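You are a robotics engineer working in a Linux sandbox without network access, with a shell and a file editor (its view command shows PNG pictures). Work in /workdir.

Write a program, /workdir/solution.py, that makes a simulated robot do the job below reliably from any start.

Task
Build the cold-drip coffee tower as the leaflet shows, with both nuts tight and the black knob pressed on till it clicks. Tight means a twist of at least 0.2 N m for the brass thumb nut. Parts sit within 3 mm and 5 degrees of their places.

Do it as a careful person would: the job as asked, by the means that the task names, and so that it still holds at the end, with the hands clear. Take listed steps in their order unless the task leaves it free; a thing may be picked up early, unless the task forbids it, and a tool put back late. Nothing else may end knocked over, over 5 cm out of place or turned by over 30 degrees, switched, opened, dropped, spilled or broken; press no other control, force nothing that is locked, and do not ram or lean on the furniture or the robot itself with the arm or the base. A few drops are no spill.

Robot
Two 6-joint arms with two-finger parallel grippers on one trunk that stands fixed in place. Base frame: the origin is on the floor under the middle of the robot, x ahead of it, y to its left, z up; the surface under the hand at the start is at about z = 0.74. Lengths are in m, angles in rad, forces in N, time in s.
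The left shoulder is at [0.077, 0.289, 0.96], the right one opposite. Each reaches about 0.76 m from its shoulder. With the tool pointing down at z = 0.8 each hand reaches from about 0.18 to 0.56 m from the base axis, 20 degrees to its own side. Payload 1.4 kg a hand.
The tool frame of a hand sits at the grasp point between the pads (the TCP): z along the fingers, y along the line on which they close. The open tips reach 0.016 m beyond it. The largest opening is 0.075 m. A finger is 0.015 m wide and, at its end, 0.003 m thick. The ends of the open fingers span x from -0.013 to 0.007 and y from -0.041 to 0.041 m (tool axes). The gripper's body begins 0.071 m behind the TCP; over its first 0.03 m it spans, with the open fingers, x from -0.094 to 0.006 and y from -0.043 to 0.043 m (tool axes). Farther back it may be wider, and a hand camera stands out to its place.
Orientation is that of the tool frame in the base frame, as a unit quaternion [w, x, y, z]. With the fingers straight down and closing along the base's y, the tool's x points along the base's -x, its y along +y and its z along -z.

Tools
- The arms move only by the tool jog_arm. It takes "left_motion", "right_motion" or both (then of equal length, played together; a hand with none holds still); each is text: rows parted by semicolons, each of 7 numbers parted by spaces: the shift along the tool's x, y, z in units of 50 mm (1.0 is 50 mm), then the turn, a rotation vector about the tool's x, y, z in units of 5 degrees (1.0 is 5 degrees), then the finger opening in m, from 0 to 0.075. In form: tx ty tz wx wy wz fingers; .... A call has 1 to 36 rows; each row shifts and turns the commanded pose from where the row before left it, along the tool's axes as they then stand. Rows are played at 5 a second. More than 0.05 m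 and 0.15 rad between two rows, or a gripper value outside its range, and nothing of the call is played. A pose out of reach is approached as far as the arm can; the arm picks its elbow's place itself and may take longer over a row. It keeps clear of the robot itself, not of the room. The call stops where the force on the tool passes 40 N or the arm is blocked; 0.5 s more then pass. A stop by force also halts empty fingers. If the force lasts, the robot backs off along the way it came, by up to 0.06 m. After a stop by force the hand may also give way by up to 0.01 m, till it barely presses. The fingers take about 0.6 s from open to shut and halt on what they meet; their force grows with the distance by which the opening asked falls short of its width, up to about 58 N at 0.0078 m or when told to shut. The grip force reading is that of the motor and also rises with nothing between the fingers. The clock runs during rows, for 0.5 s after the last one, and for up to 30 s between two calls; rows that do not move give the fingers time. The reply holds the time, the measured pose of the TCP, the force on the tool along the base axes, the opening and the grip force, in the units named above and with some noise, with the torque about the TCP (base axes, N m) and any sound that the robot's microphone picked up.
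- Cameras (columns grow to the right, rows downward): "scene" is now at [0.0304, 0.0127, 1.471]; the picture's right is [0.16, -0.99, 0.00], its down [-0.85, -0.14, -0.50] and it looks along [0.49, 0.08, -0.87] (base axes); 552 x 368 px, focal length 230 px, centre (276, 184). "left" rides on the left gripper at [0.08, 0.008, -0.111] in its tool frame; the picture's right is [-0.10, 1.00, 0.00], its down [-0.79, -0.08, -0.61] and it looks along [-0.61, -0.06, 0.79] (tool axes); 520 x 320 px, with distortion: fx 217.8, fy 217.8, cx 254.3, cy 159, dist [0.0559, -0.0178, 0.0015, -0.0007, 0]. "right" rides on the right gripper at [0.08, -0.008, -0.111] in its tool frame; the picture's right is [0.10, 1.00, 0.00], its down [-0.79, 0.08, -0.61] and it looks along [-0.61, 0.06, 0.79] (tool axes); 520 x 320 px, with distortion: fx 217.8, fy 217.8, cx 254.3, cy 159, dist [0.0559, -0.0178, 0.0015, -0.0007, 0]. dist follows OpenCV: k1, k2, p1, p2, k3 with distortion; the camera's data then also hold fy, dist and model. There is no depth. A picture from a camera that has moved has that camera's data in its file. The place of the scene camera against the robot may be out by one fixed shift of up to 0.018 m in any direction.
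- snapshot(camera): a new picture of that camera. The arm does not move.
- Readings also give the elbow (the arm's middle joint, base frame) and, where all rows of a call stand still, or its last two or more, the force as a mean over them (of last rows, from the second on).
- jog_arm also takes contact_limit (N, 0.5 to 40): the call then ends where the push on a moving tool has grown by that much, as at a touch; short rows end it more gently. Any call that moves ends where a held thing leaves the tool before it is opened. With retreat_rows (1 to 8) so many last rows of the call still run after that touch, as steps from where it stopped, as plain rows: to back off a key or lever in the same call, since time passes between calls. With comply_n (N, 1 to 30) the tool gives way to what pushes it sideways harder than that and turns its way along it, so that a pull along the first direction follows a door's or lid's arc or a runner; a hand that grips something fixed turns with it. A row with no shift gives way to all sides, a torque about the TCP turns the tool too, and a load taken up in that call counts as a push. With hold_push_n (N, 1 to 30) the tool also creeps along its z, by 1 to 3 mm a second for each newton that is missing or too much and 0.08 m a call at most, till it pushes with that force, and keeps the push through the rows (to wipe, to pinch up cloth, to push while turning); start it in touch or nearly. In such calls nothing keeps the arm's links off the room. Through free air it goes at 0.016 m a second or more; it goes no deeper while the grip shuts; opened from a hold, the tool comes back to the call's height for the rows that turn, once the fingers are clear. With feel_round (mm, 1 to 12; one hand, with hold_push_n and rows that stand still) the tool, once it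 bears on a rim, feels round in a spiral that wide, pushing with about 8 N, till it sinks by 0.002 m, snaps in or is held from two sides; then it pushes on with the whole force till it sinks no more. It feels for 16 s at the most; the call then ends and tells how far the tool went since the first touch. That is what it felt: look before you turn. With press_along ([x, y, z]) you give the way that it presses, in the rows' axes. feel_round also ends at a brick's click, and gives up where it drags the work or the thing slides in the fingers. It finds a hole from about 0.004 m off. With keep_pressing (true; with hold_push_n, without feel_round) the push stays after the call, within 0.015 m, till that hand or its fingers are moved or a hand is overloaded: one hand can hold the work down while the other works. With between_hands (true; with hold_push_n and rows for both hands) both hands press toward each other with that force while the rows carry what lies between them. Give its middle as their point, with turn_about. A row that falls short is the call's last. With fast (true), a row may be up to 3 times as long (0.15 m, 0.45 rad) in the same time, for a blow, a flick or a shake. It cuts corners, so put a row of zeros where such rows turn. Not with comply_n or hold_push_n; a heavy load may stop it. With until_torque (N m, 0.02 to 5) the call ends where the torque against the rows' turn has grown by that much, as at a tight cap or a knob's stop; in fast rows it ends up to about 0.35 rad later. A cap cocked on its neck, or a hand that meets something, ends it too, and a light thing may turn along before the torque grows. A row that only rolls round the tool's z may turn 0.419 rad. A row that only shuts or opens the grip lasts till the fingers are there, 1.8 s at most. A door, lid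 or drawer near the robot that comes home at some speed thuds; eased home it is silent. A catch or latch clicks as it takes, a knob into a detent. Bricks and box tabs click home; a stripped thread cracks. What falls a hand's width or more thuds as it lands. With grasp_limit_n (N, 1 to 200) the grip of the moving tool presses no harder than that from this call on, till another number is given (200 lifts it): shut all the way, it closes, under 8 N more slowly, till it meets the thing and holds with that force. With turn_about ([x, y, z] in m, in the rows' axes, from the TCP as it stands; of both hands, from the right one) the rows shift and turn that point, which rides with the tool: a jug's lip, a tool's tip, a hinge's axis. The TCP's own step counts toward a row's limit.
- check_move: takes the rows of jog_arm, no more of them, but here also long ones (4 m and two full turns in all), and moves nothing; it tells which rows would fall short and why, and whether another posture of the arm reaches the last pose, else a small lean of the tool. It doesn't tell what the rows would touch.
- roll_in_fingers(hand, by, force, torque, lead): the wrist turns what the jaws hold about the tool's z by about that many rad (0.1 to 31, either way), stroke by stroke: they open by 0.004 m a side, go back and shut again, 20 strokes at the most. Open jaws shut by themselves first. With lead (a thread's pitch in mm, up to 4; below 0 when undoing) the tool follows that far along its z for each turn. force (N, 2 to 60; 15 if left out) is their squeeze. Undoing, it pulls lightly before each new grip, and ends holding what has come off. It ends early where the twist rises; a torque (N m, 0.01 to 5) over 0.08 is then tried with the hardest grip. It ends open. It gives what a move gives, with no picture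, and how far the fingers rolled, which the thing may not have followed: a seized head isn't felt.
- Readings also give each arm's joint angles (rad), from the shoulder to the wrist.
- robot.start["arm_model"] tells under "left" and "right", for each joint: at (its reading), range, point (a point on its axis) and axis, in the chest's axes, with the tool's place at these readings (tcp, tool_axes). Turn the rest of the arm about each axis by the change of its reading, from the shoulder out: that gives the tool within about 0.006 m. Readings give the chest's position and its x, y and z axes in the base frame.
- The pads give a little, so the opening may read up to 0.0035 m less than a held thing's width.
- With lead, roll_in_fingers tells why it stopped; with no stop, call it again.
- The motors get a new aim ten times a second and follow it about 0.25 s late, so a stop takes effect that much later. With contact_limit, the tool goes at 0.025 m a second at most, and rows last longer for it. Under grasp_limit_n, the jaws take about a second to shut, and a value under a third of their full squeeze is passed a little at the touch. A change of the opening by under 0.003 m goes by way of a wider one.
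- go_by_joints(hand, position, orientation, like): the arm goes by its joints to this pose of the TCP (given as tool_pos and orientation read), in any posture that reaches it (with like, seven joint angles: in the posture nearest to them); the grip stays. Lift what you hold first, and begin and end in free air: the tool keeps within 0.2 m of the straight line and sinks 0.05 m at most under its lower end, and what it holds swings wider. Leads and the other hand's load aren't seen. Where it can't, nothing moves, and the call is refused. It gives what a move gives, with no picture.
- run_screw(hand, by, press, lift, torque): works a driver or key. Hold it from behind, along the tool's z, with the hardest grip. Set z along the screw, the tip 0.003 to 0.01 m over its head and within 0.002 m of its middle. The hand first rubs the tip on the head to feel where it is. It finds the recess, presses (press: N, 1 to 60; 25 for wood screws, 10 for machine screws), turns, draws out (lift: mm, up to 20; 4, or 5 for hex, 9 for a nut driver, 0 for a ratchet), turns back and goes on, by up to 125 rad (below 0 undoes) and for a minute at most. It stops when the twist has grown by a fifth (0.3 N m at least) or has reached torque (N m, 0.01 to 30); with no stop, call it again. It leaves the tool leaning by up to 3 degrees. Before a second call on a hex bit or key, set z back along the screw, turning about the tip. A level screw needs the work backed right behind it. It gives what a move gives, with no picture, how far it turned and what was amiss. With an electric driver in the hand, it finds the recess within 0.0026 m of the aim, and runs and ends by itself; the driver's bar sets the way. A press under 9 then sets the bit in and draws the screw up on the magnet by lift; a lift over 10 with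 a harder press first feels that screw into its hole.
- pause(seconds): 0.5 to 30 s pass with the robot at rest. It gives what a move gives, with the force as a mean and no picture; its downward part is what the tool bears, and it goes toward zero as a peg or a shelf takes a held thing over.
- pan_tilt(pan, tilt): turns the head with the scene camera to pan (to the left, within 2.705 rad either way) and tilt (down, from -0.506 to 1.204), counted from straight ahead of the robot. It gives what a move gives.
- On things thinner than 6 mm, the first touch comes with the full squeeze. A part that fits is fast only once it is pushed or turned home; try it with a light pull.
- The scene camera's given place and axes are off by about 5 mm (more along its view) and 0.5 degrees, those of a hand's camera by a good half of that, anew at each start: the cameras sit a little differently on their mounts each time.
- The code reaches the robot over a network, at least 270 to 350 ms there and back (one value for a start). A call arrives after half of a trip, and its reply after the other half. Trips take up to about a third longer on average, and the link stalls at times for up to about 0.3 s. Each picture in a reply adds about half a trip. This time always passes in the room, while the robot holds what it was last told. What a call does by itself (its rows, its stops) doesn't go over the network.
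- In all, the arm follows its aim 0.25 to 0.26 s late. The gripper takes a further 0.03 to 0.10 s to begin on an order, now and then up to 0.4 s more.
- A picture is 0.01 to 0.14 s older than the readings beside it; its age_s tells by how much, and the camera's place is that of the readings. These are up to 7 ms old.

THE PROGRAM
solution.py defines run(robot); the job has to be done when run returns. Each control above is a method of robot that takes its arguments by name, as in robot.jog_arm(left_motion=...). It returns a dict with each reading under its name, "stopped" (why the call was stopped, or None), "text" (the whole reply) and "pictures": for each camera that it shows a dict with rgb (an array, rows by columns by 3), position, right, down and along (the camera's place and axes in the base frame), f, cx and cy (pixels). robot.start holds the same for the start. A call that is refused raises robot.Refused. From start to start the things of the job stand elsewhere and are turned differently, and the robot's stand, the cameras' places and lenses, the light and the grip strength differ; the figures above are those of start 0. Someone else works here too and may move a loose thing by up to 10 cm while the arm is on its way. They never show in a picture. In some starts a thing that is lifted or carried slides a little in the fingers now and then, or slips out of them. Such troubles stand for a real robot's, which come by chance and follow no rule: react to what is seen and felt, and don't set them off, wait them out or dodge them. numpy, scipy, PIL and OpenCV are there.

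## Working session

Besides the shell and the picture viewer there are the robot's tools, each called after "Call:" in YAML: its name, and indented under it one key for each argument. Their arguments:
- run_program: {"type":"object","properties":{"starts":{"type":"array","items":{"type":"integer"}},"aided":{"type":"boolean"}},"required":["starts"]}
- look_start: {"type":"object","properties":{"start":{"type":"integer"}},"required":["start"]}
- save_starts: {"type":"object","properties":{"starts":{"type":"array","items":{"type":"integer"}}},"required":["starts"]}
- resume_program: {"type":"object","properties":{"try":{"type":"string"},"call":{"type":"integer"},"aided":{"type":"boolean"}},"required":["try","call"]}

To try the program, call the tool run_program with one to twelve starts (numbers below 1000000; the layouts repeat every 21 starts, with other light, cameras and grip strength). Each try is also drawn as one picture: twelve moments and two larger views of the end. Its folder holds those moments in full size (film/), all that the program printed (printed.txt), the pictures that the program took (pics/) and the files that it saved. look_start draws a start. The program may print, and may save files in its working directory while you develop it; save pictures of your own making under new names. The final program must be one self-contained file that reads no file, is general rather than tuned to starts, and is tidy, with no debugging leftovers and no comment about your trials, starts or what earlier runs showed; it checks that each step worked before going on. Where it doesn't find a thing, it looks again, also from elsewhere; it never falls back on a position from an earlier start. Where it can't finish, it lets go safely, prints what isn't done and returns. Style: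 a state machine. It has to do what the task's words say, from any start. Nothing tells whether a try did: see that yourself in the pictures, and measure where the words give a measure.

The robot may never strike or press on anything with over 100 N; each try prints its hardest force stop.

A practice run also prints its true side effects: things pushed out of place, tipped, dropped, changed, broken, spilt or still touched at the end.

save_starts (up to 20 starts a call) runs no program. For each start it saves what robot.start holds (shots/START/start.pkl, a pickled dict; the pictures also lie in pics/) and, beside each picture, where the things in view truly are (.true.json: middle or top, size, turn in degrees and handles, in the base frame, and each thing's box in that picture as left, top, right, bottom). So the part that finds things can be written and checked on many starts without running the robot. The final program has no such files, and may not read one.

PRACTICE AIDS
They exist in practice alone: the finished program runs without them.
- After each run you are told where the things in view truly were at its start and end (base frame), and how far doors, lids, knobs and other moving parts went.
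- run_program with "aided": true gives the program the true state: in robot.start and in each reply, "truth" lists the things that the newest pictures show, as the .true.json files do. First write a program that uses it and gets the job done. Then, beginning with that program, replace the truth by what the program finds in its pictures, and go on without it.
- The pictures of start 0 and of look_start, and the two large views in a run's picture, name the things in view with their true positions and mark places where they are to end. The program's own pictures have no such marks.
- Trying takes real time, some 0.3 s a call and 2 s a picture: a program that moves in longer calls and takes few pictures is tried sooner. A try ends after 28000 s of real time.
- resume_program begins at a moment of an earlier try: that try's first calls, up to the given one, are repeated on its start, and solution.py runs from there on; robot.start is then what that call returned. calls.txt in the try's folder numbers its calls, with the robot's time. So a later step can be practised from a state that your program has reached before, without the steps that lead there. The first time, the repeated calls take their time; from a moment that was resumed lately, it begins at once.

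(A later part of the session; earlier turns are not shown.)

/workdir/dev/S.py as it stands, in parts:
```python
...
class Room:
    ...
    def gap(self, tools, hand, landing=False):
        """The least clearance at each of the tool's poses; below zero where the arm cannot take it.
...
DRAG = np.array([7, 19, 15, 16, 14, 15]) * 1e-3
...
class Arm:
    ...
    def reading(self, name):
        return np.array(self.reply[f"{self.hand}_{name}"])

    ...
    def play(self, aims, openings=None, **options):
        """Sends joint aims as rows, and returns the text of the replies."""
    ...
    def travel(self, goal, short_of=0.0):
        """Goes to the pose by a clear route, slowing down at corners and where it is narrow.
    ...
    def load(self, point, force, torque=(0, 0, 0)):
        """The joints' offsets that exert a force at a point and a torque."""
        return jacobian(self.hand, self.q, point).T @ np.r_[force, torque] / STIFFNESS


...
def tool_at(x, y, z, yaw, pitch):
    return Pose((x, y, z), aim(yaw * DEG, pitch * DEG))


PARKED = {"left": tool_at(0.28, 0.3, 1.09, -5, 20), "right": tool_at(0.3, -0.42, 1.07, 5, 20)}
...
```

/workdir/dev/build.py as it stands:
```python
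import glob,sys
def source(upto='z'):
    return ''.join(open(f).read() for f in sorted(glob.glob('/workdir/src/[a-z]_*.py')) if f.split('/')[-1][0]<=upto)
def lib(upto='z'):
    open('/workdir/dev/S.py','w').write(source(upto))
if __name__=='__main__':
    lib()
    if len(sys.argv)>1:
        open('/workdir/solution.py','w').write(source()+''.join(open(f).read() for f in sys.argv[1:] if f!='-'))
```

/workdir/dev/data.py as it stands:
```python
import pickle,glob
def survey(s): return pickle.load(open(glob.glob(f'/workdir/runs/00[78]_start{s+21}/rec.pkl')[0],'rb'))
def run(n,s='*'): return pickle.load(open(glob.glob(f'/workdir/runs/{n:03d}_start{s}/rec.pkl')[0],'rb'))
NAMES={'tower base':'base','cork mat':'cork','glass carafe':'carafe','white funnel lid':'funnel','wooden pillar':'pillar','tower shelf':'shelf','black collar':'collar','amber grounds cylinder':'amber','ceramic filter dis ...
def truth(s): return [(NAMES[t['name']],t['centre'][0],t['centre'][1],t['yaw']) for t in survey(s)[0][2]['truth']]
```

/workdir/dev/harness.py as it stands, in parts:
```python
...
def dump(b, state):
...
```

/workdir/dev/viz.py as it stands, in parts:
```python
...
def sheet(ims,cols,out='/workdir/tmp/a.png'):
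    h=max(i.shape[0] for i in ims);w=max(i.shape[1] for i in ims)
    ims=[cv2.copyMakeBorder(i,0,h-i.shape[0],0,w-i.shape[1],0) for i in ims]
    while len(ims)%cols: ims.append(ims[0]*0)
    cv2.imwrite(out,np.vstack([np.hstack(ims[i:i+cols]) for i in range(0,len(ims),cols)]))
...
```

View /workdir/tmp/a.png

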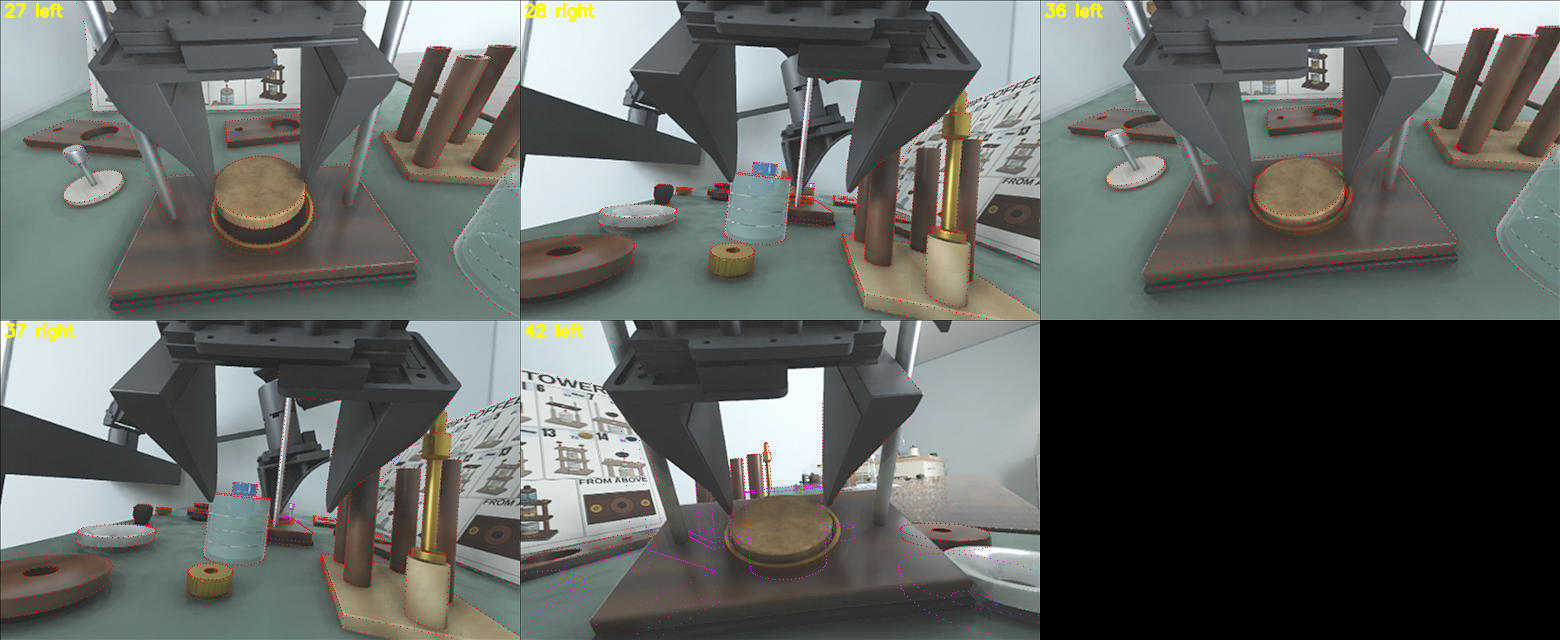

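```bash
cd /workdir/dev; cat > x.py <<'EOF'
def PREPARE(b):
    def exp():
        w=b.world;D=[];rng=np.random.default_rng(1)
        L=b.arms['left'];b.arms['right'].travel(PARKED['right'])
        for pose in (tool_at(.3,.25,.92,-20,20),tool_at(.42,.25,1.04,-20,55)):
            L.travel(pose);q0=L.q
            for n in range(70):
                d=rng.choice([0,2,3,4,6,8,12,20,30],6)*1e-3*np.where(rng.uniform(size=6)<.5+8*(q0-L.q),1,-1)
                rows=(1,3,6)[n%3];q=L.q;before=L.command.copy()
                A=[np.where(d==0,before,q+d*s+L.bias+np.sign(d)*DRAG) for s in np.arange(1,rows+1)/rows]
                L.play(A);D.append((rows,q,d,before,A[-1],L.q,L.reading('wrist_force')))
                if n%10==0: L.play([L.command]*4);D.append((0,D[-1][5],0*d,A[-1],A[-1],L.q,L.reading('wrist_force')))
        pickle.dump(D,open('D.pkl','wb'))
    return exp
EOF
python3 build.py harness.py x.py
```

```text
(no output)
```

Call:
run_program:
  starts: [23,24]
  aided: true

```text
start 23: the program ran to its end; ended at 248 s after 157 calls; force stops 0; side effects: none; picture: runs/016_start23/film.png
truly, at the start (base frame, m): tower base middle [0.382, 0.078, 0.857], turned -95.0 degrees; cork mat middle [0.272, 0.096, 0.745], turned -72.0 degrees; glass carafe middle [0.384, -0.104, 0.769], turned -91.0 degrees; white funnel lid middle [0.269, -0.02, 0.747], turned -88.0 degrees; wooden pillar middle [0.478, -0.097, 0.793], turned -71.0 degrees; wooden pillar middle [0.494, -0.143, 0.793], turned -71.0 degrees; wooden pillar middle [0.523, -0.082, 0.793], turned -71.0 degrees; wooden pillar middle [0.539, -0.127, 0.793], turned -71.0 degrees; tower shelf middle [0.528, 0.055, 0.745], turned -78.0 degrees; black collar middle [0.216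, 0.179, 0.748], turned -96.0 degrees; tower shelf middle [0.508, 0.244, 0.745], turned -70.0 degrees; black collar middle [0.215, 0.248, 0.748], turned -93.0 degrees; amber grounds cylinder middle [0.348, 0.275, 0.773], turned 58.0 degrees; ceramic filter disc middle [0.466, 0.387, 0.761], turned -107.0 degrees; steel drip dish middle [0.217, 0.336, 0.747], turned 90.0 degrees; blue water flask middle [0.291, 0.384, 0.779], turned -92.0 degrees
truly, at the end (base frame, m): tower base middle [0.382, 0.078, 0.857], turned -95.0 degrees; cork mat middle [0.272, 0.096, 0.745], turned -72.0 degrees; glass carafe middle [0.384, -0.104, 0.769], turned -91.0 degrees; white funnel lid middle [0.269, -0.02, 0.747], turned -88.0 degrees; wooden pillar middle [0.478, -0.097, 0.793], turned -71.0 degrees; wooden pillar middle [0.494, -0.143, 0.793], turned -71.0 degrees; wooden pillar middle [0.523, -0.082, 0.793], turned -71.0 degrees; wooden pillar middle [0.539, -0.127, 0.793], turned -71.0 degrees; tower shelf middle [0.528, 0.055, 0.745], turned -78.0 degrees; black collar middle [0.216, 0.179, 0.748], turned -96.0 degrees; tower shelf middle [0.508, 0.244, 0.745], turned -70.0 degrees; black collar middle [0.215, 0.248, 0.748], turned -93.0 degrees; amber grounds cylinder middle [0.348, 0.275, 0.773], turned 58.0 degrees; ceramic filter disc middle [0.466, 0.387, 0.761], turned -107.0 degrees; steel drip dish middle [0.217, 0.336, 0.747], turned 90.0 degrees; blue water flask middle [0.291, 0.384, 0.779], turned -92.0 degrees

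start 24: the program ran to its end; ended at 246 s after 157 calls; force stops 0; side effects: none; picture: runs/016_start24/film.png
truly, at the start (base frame, m): tower base middle [0.439, 0.087, 0.857], turned -88.0 degrees; cork mat middle [0.323, 0.045, 0.745], turned -76.0 degrees; glass carafe middle [0.394, -0.055, 0.769], turned -83.0 degrees; white funnel lid middle [0.287, -0.057, 0.747], turned -86.0 degrees; wooden pillar middle [0.495, -0.066, 0.793], turned -101.0 degrees; wooden pillar middle [0.486, -0.113, 0.793], turned -101.0 degrees; wooden pillar middle [0.542, -0.075, 0.793], turned -101.0 degrees; wooden pillar middle [0.533, -0.122, 0.793], turned -101.0 degrees; tower shelf middle [0.591, 0.052, 0.745], turned -83.0 degrees; black collar middle [0.312, 0.141, 0.748], turned -36.0 degrees; tower shelf middle [0.588, 0.28, 0.745], turned 76.0 degrees; black collar middle [0.284, 0.28, 0.748], turned -178.0 degrees; amber grounds cylinder middle [0.448, 0.419, 0.773], turned -38.0 degrees; ceramic filter disc middle [0.492, 0.234, 0.761], turned 171.0 degrees; steel drip dish middle [0.347, 0.364, 0.747], turned 8.0 degrees; blue water flask middle [0.379, 0.245, 0.779], turned -170.0 degrees
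truly, at the end (base frame, m): tower base middle [0.439, 0.087, 0.857], turned -88.0 degrees; cork mat middle [0.323, 0.045, 0.745], turned -76.0 degrees; glass carafe middle [0.394, -0.055, 0.769], turned -83.0 degrees; white funnel lid middle [0.287, -0.057, 0.747], turned -86.0 degrees; wooden pillar middle [0.495, -0.066, 0.793], turned -101.0 degrees; wooden pillar middle [0.486, -0.113, 0.793], turned -101.0 degrees; wooden pillar middle [0.542, -0.075, 0.793], turned -101.0 degrees; wooden pillar middle [0.533, -0.122, 0.793], turned -101.0 degrees; tower shelf middle [0.591, 0.052, 0.745], turned -83.0 degrees; black collar middle [0.312, 0.141, 0.748], turned -36.0 degrees; tower shelf middle [0.588, 0.28, 0.745], turned 76.0 degrees; black collar middle [0.284, 0.28, 0.748], turned -178.0 degrees; amber grounds cylinder middle [0.448, 0.419, 0.773], turned -38.0 degrees; ceramic filter disc middle [0.492, 0.234, 0.761], turned 171.0 degrees; steel drip dish middle [0.347, 0.364, 0.747], turned 8.0 degrees; blue water flask middle [0.379, 0.245, 0.779], turned -170.0 degrees
```

```bash
cd /workdir/dev; cat > plot.py <<'EOF'
import cv2,numpy as np
def scatter(series,xr,yr,title='',size=(400,300),lines=False,step=5):
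    W,H=size;im=np.full((H,W,3),255,np.uint8)
    f=lambda x,y:(int((x-xr[0])/(xr[1]-xr[0])*W),int(H-(y-yr[0])/(yr[1]-yr[0])*H))
    for y in np.arange(np.ceil(yr[0]/step)*step,yr[1],step): cv2.line(im,f(xr[0],y),f(xr[1],y),(225,225,225) if y else (120,120,120));cv2.putText(im,'%g'%y,(0,f(0,y)[1]),0,.35,(0,0,0))
    cv2.line(im,f(0,yr[0]),f(0,yr[1]),(120,120,120))
    for (x,y),c in zip(series,[(255,0,0),(0,160,0),(0,0,255),(0,0,0),(255,0,255),(0,160,255)]*3):
        P=[f(a,b) for a,b in zip(x,y)]
        for p in P: cv2.circle(im,p,2,c,-1)
        if lines and len(P)>1: cv2.polylines(im,[np.array(P)],False,c)
    cv2.putText(im,title,(30,14),0,.5,(0,0,0));return im
EOF
cat > /tmp/q.py <<'EOF'
import sys;sys.path.insert(0,'/workdir/dev')
from viz import *;from plot import scatter
ims=[]
for s in (23,24):
  D=pickle.load(open(f'/workdir/runs/016_start{s}/D.pkl','rb'));n=len(D)//2
  print('creep',np.array([d[5]-d[1] for d in D if d[0]==0]).std(0)*1e3)
  for part in (D[:n],D[n:])[:1+(s==23)]:
    for j in range(6):
        ims.append(scatter([([1e3*(d[5]-d[1])[j] for d in part if d[0]==r and d[2][j]],[1e3*(d[4]-d[5])[j] for d in part if d[0]==r and d[2][j]]) for r in (1,3,6)],(-35,35),(-32,32),f's{s} j{j+1} lag vs moved',(260,330)))
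sheet(ims,6)
EOF
python3 /tmp/q.py
```

```text
creep [0.51 1.67 1.01 2.44 3.08 1.8 ]
creep [0.86 1.77 1.05 3.22 1.21 1.33]
```

View /workdir/tmp/a.png

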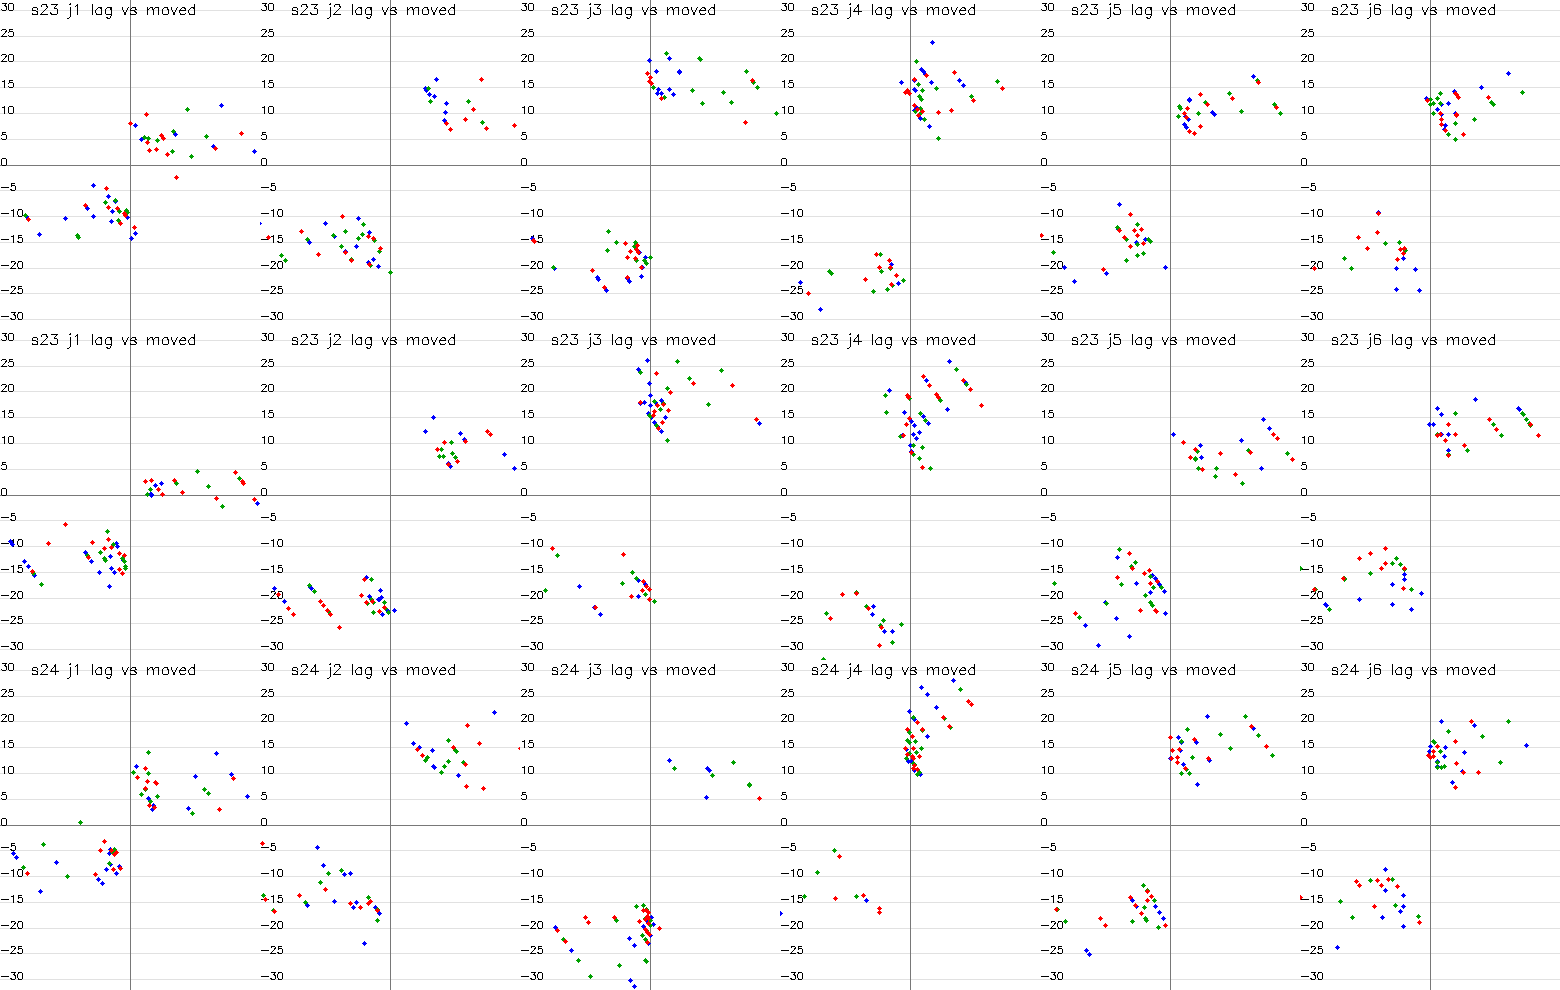

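```bash
cd /workdir/dev; cat > /tmp/q.py <<'EOF'
import sys;sys.path.insert(0,'/workdir/dev')
from viz import *;from plot import scatter
ims=[]
s=24
D=pickle.load(open(f'/workdir/runs/016_start{s}/D.pkl','rb'));n=len(D)//2
part=D[:n]
for j in range(6):
    q=np.array([d[5][j] for d in part])*1e3;a=np.array([d[4][j] for d in part])*1e3;m=q.mean()
    ims.append(scatter([(np.arange(n),q-m),(np.arange(n),a-m),([i for i,d in enumerate(part) if d[0]==0],[q[i]-m for i,d in enumerate(part) if d[0]==0])],(-1,n),(-75,75),f'j{j+1}',(780,420),True,10))
sheet(ims,2)
EOF
python3 /tmp/q.py
```

```text
(no output)
```

View /workdir/tmp/a.png

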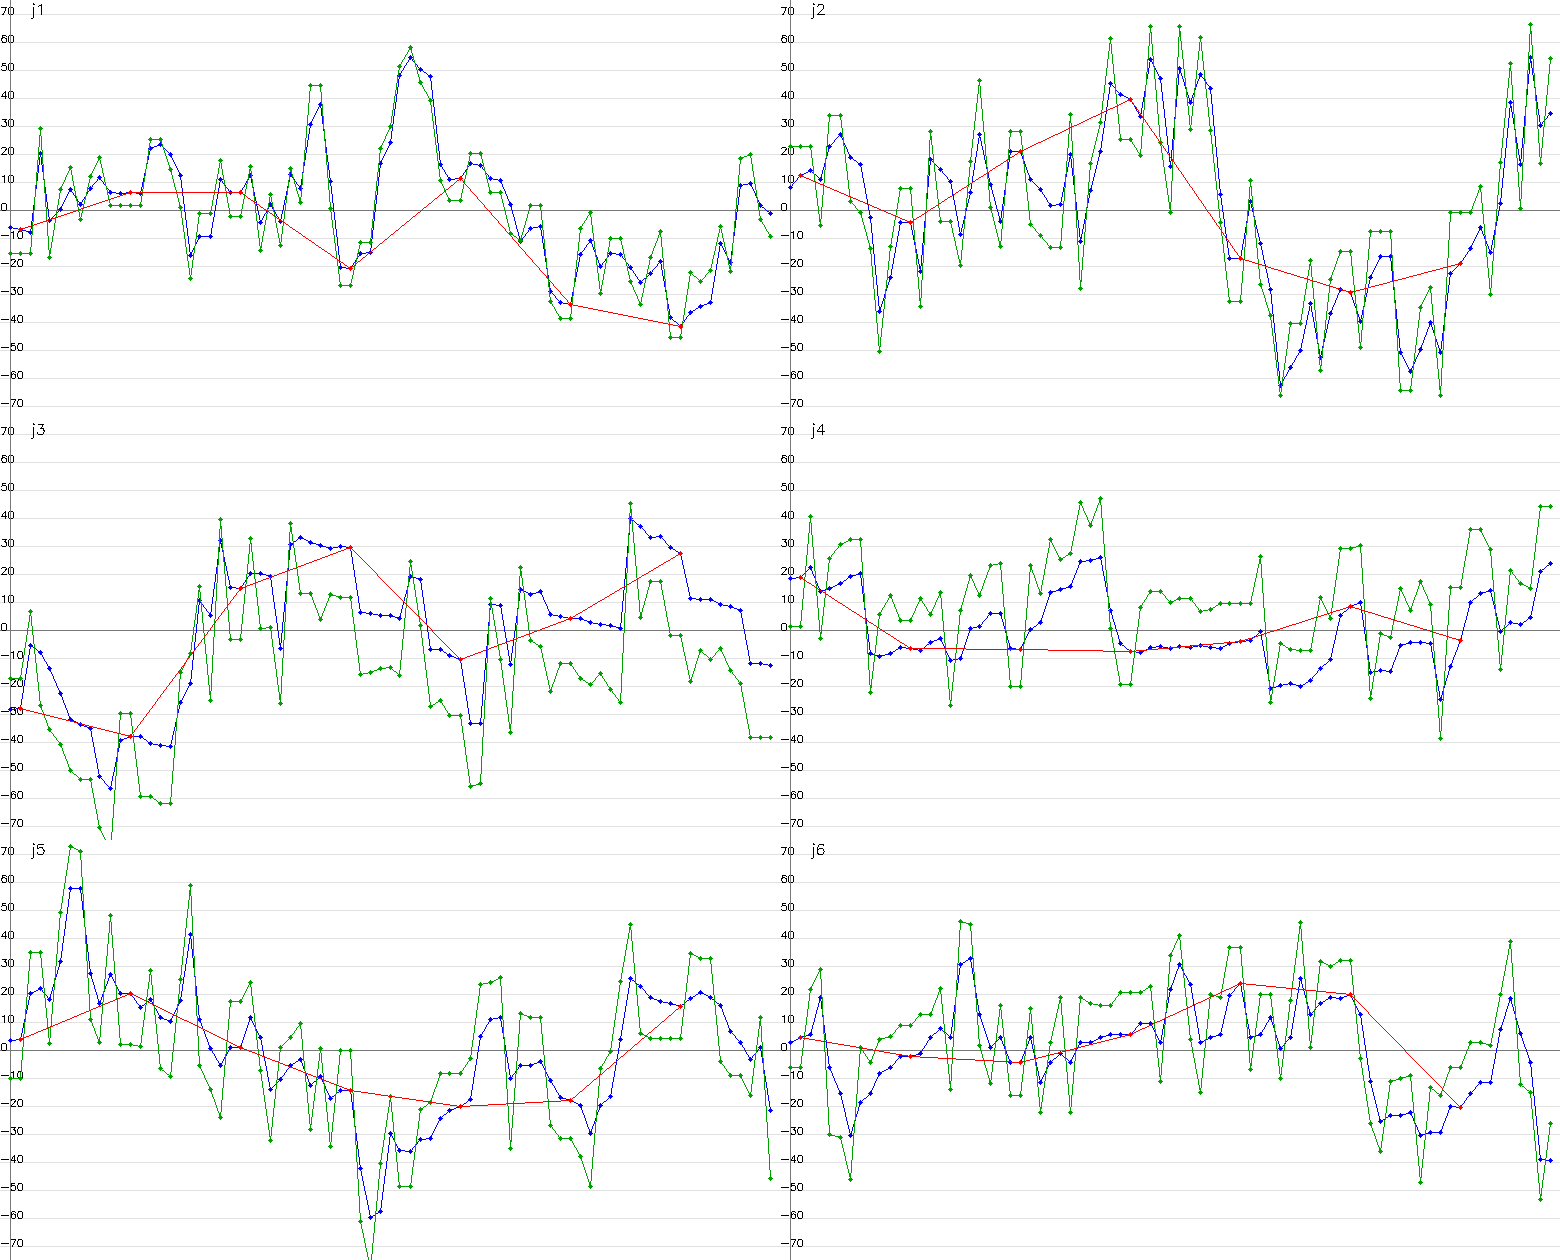

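```bash
cd /workdir/dev; cat > fr.py <<'EOF'
from viz import *;from plot import scatter
from scipy.optimize import least_squares
ims=[]
def sim(p,q0,before,A,T,gap,dt=.025):
    b,d,tau,w,c,ra,rb,k=p;q=q0.copy();n=int((T.max()+gap.max()+.5)/dt)
    end=gap+T+.5
    for t in np.arange(n)*dt:
        rows=np.round(T/.2);u=np.clip((t-gap-.12)/.2,0,rows)
        i=np.minimum(u.astype(int),rows-1).astype(int);aim=A[np.arange(len(q)),i]+(u-i)*(A[np.arange(len(q)),i+1]-A[np.arange(len(q)),i])
        x=aim-q-b+ra*np.sin(k*q)+rb*np.cos(k*q);v=np.sign(x)*w*np.logaddexp(0,(abs(x)-d)/w)/tau+c*x/15
        q=q+np.where(t<end,v*dt,0)
    return q
for s in (23,24):
  D=pickle.load(open(f'/workdir/runs/016_start{s}/D.pkl','rb'));n=len(D)//2
  rec=pickle.load(open(f'/workdir/runs/016_start{s}/rec.pkl','rb'));tm=np.array([r['time'] for _,_,r in rec])
  for part in (D[:n],D[n:]):
    for j in range(6):
        rows=np.array([d[0] or 4 for d in part]);q0=np.array([d[1][j] for d in part])*1e3;q1=np.array([d[5][j] for d in part])*1e3
        A=np.zeros((n,8))
        for i,d in enumerate(part):
            A[i]=d[4][j]*1e3;A[i,0]=d[3][j]*1e3
            if d[2][j]: A[i,1:rows[i]+1]=(d[4][j]-d[2][j]*(1-np.arange(1,rows[i]+1)/rows[i]))*1e3
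        T=rows*.2;gap=0*T+.4
        f=lambda p:sim([*p,0,0,0],q0,None,A,T,gap)-q1
        r=least_squares(f,[0,DRAG[j]*1e3,.1,1,.5],bounds=([-20,0,.04,.2,0],[20,40,2,10,20]))
        res=r.fun;m=q1.mean()
        print(s,j+1,'b %.1f d %.1f tau %.2f w %.1f c %.1f'%tuple(r.x),'rms %.1f'%res.std())
        if part[0] is D[0]: ims.append(scatter([((q1-m)[q1>q0],res[q1>q0]),((q1-m)[q1<q0],res[q1<q0])],(-60,60),(-10,10),f'{s} j{j+1}',(520,250)))
sheet(ims,3)
EOF
python3 fr.py
```

```text
23 1 b -2.4 d 7.8 tau 0.04 w 0.2 c 0.0 rms 2.9
23 2 b -2.1 d 16.6 tau 0.04 w 1.3 c 0.5 rms 2.7
23 3 b -1.1 d 18.1 tau 0.14 w 1.0 c 0.0 rms 2.9
23 4 b -3.4 d 20.6 tau 0.17 w 2.0 c 0.0 rms 2.3
23 5 b -1.8 d 11.8 tau 0.30 w 0.9 c 0.0 rms 2.3
23 6 b -2.3 d 17.4 tau 0.13 w 2.2 c 0.0 rms 2.6
23 1 b -5.5 d 7.1 tau 0.10 w 0.2 c 0.1 rms 2.2
23 2 b -5.9 d 15.4 tau 0.04 w 0.2 c 0.3 rms 2.3
23 3 b 1.8 d 20.3 tau 0.04 w 0.2 c 0.6 rms 3.2
23 4 b -2.4 d 20.8 tau 0.41 w 0.9 c 0.7 rms 3.0
23 5 b -5.6 d 12.0 tau 0.31 w 0.2 c 1.2 rms 2.8
23 6 b -1.5 d 13.2 tau 0.28 w 0.9 c 0.0 rms 1.9
24 1 b 0.1 d 6.6 tau 0.19 w 0.2 c 0.0 rms 2.6
24 2 b -0.1 d 14.0 tau 0.07 w 0.2 c 1.0 rms 3.5
24 3 b -8.1 d 17.2 tau 0.10 w 0.2 c 0.4 rms 3.0
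24 4 b 4.1 d 17.0 tau 0.27 w 0.2 c 0.5 rms 2.2
24 5 b -0.8 d 14.4 tau 0.33 w 0.5 c 0.0 rms 2.2
24 6 b 0.3 d 13.3 tau 0.29 w 0.9 c 0.0 rms 2.5
24 1 b 0.6 d 9.5 tau 0.04 w 0.5 c 0.0 rms 2.4
24 2 b 2.8 d 15.0 tau 0.04 w 0.2 c 0.1 rms 2.8
24 3 b -11.6 d 18.2 tau 0.04 w 0.2 c 0.2 rms 2.8
24 4 b 5.6 d 29.0 tau 0.04 w 2.6 c 0.6 rms 2.4
24 5 b -1.0 d 17.6 tau 0.20 w 1.9 c 0.0 rms 2.9
24 6 b 0.5 d 13.0 tau 0.27 w 0.2 c 0.0 rms 2.5
```

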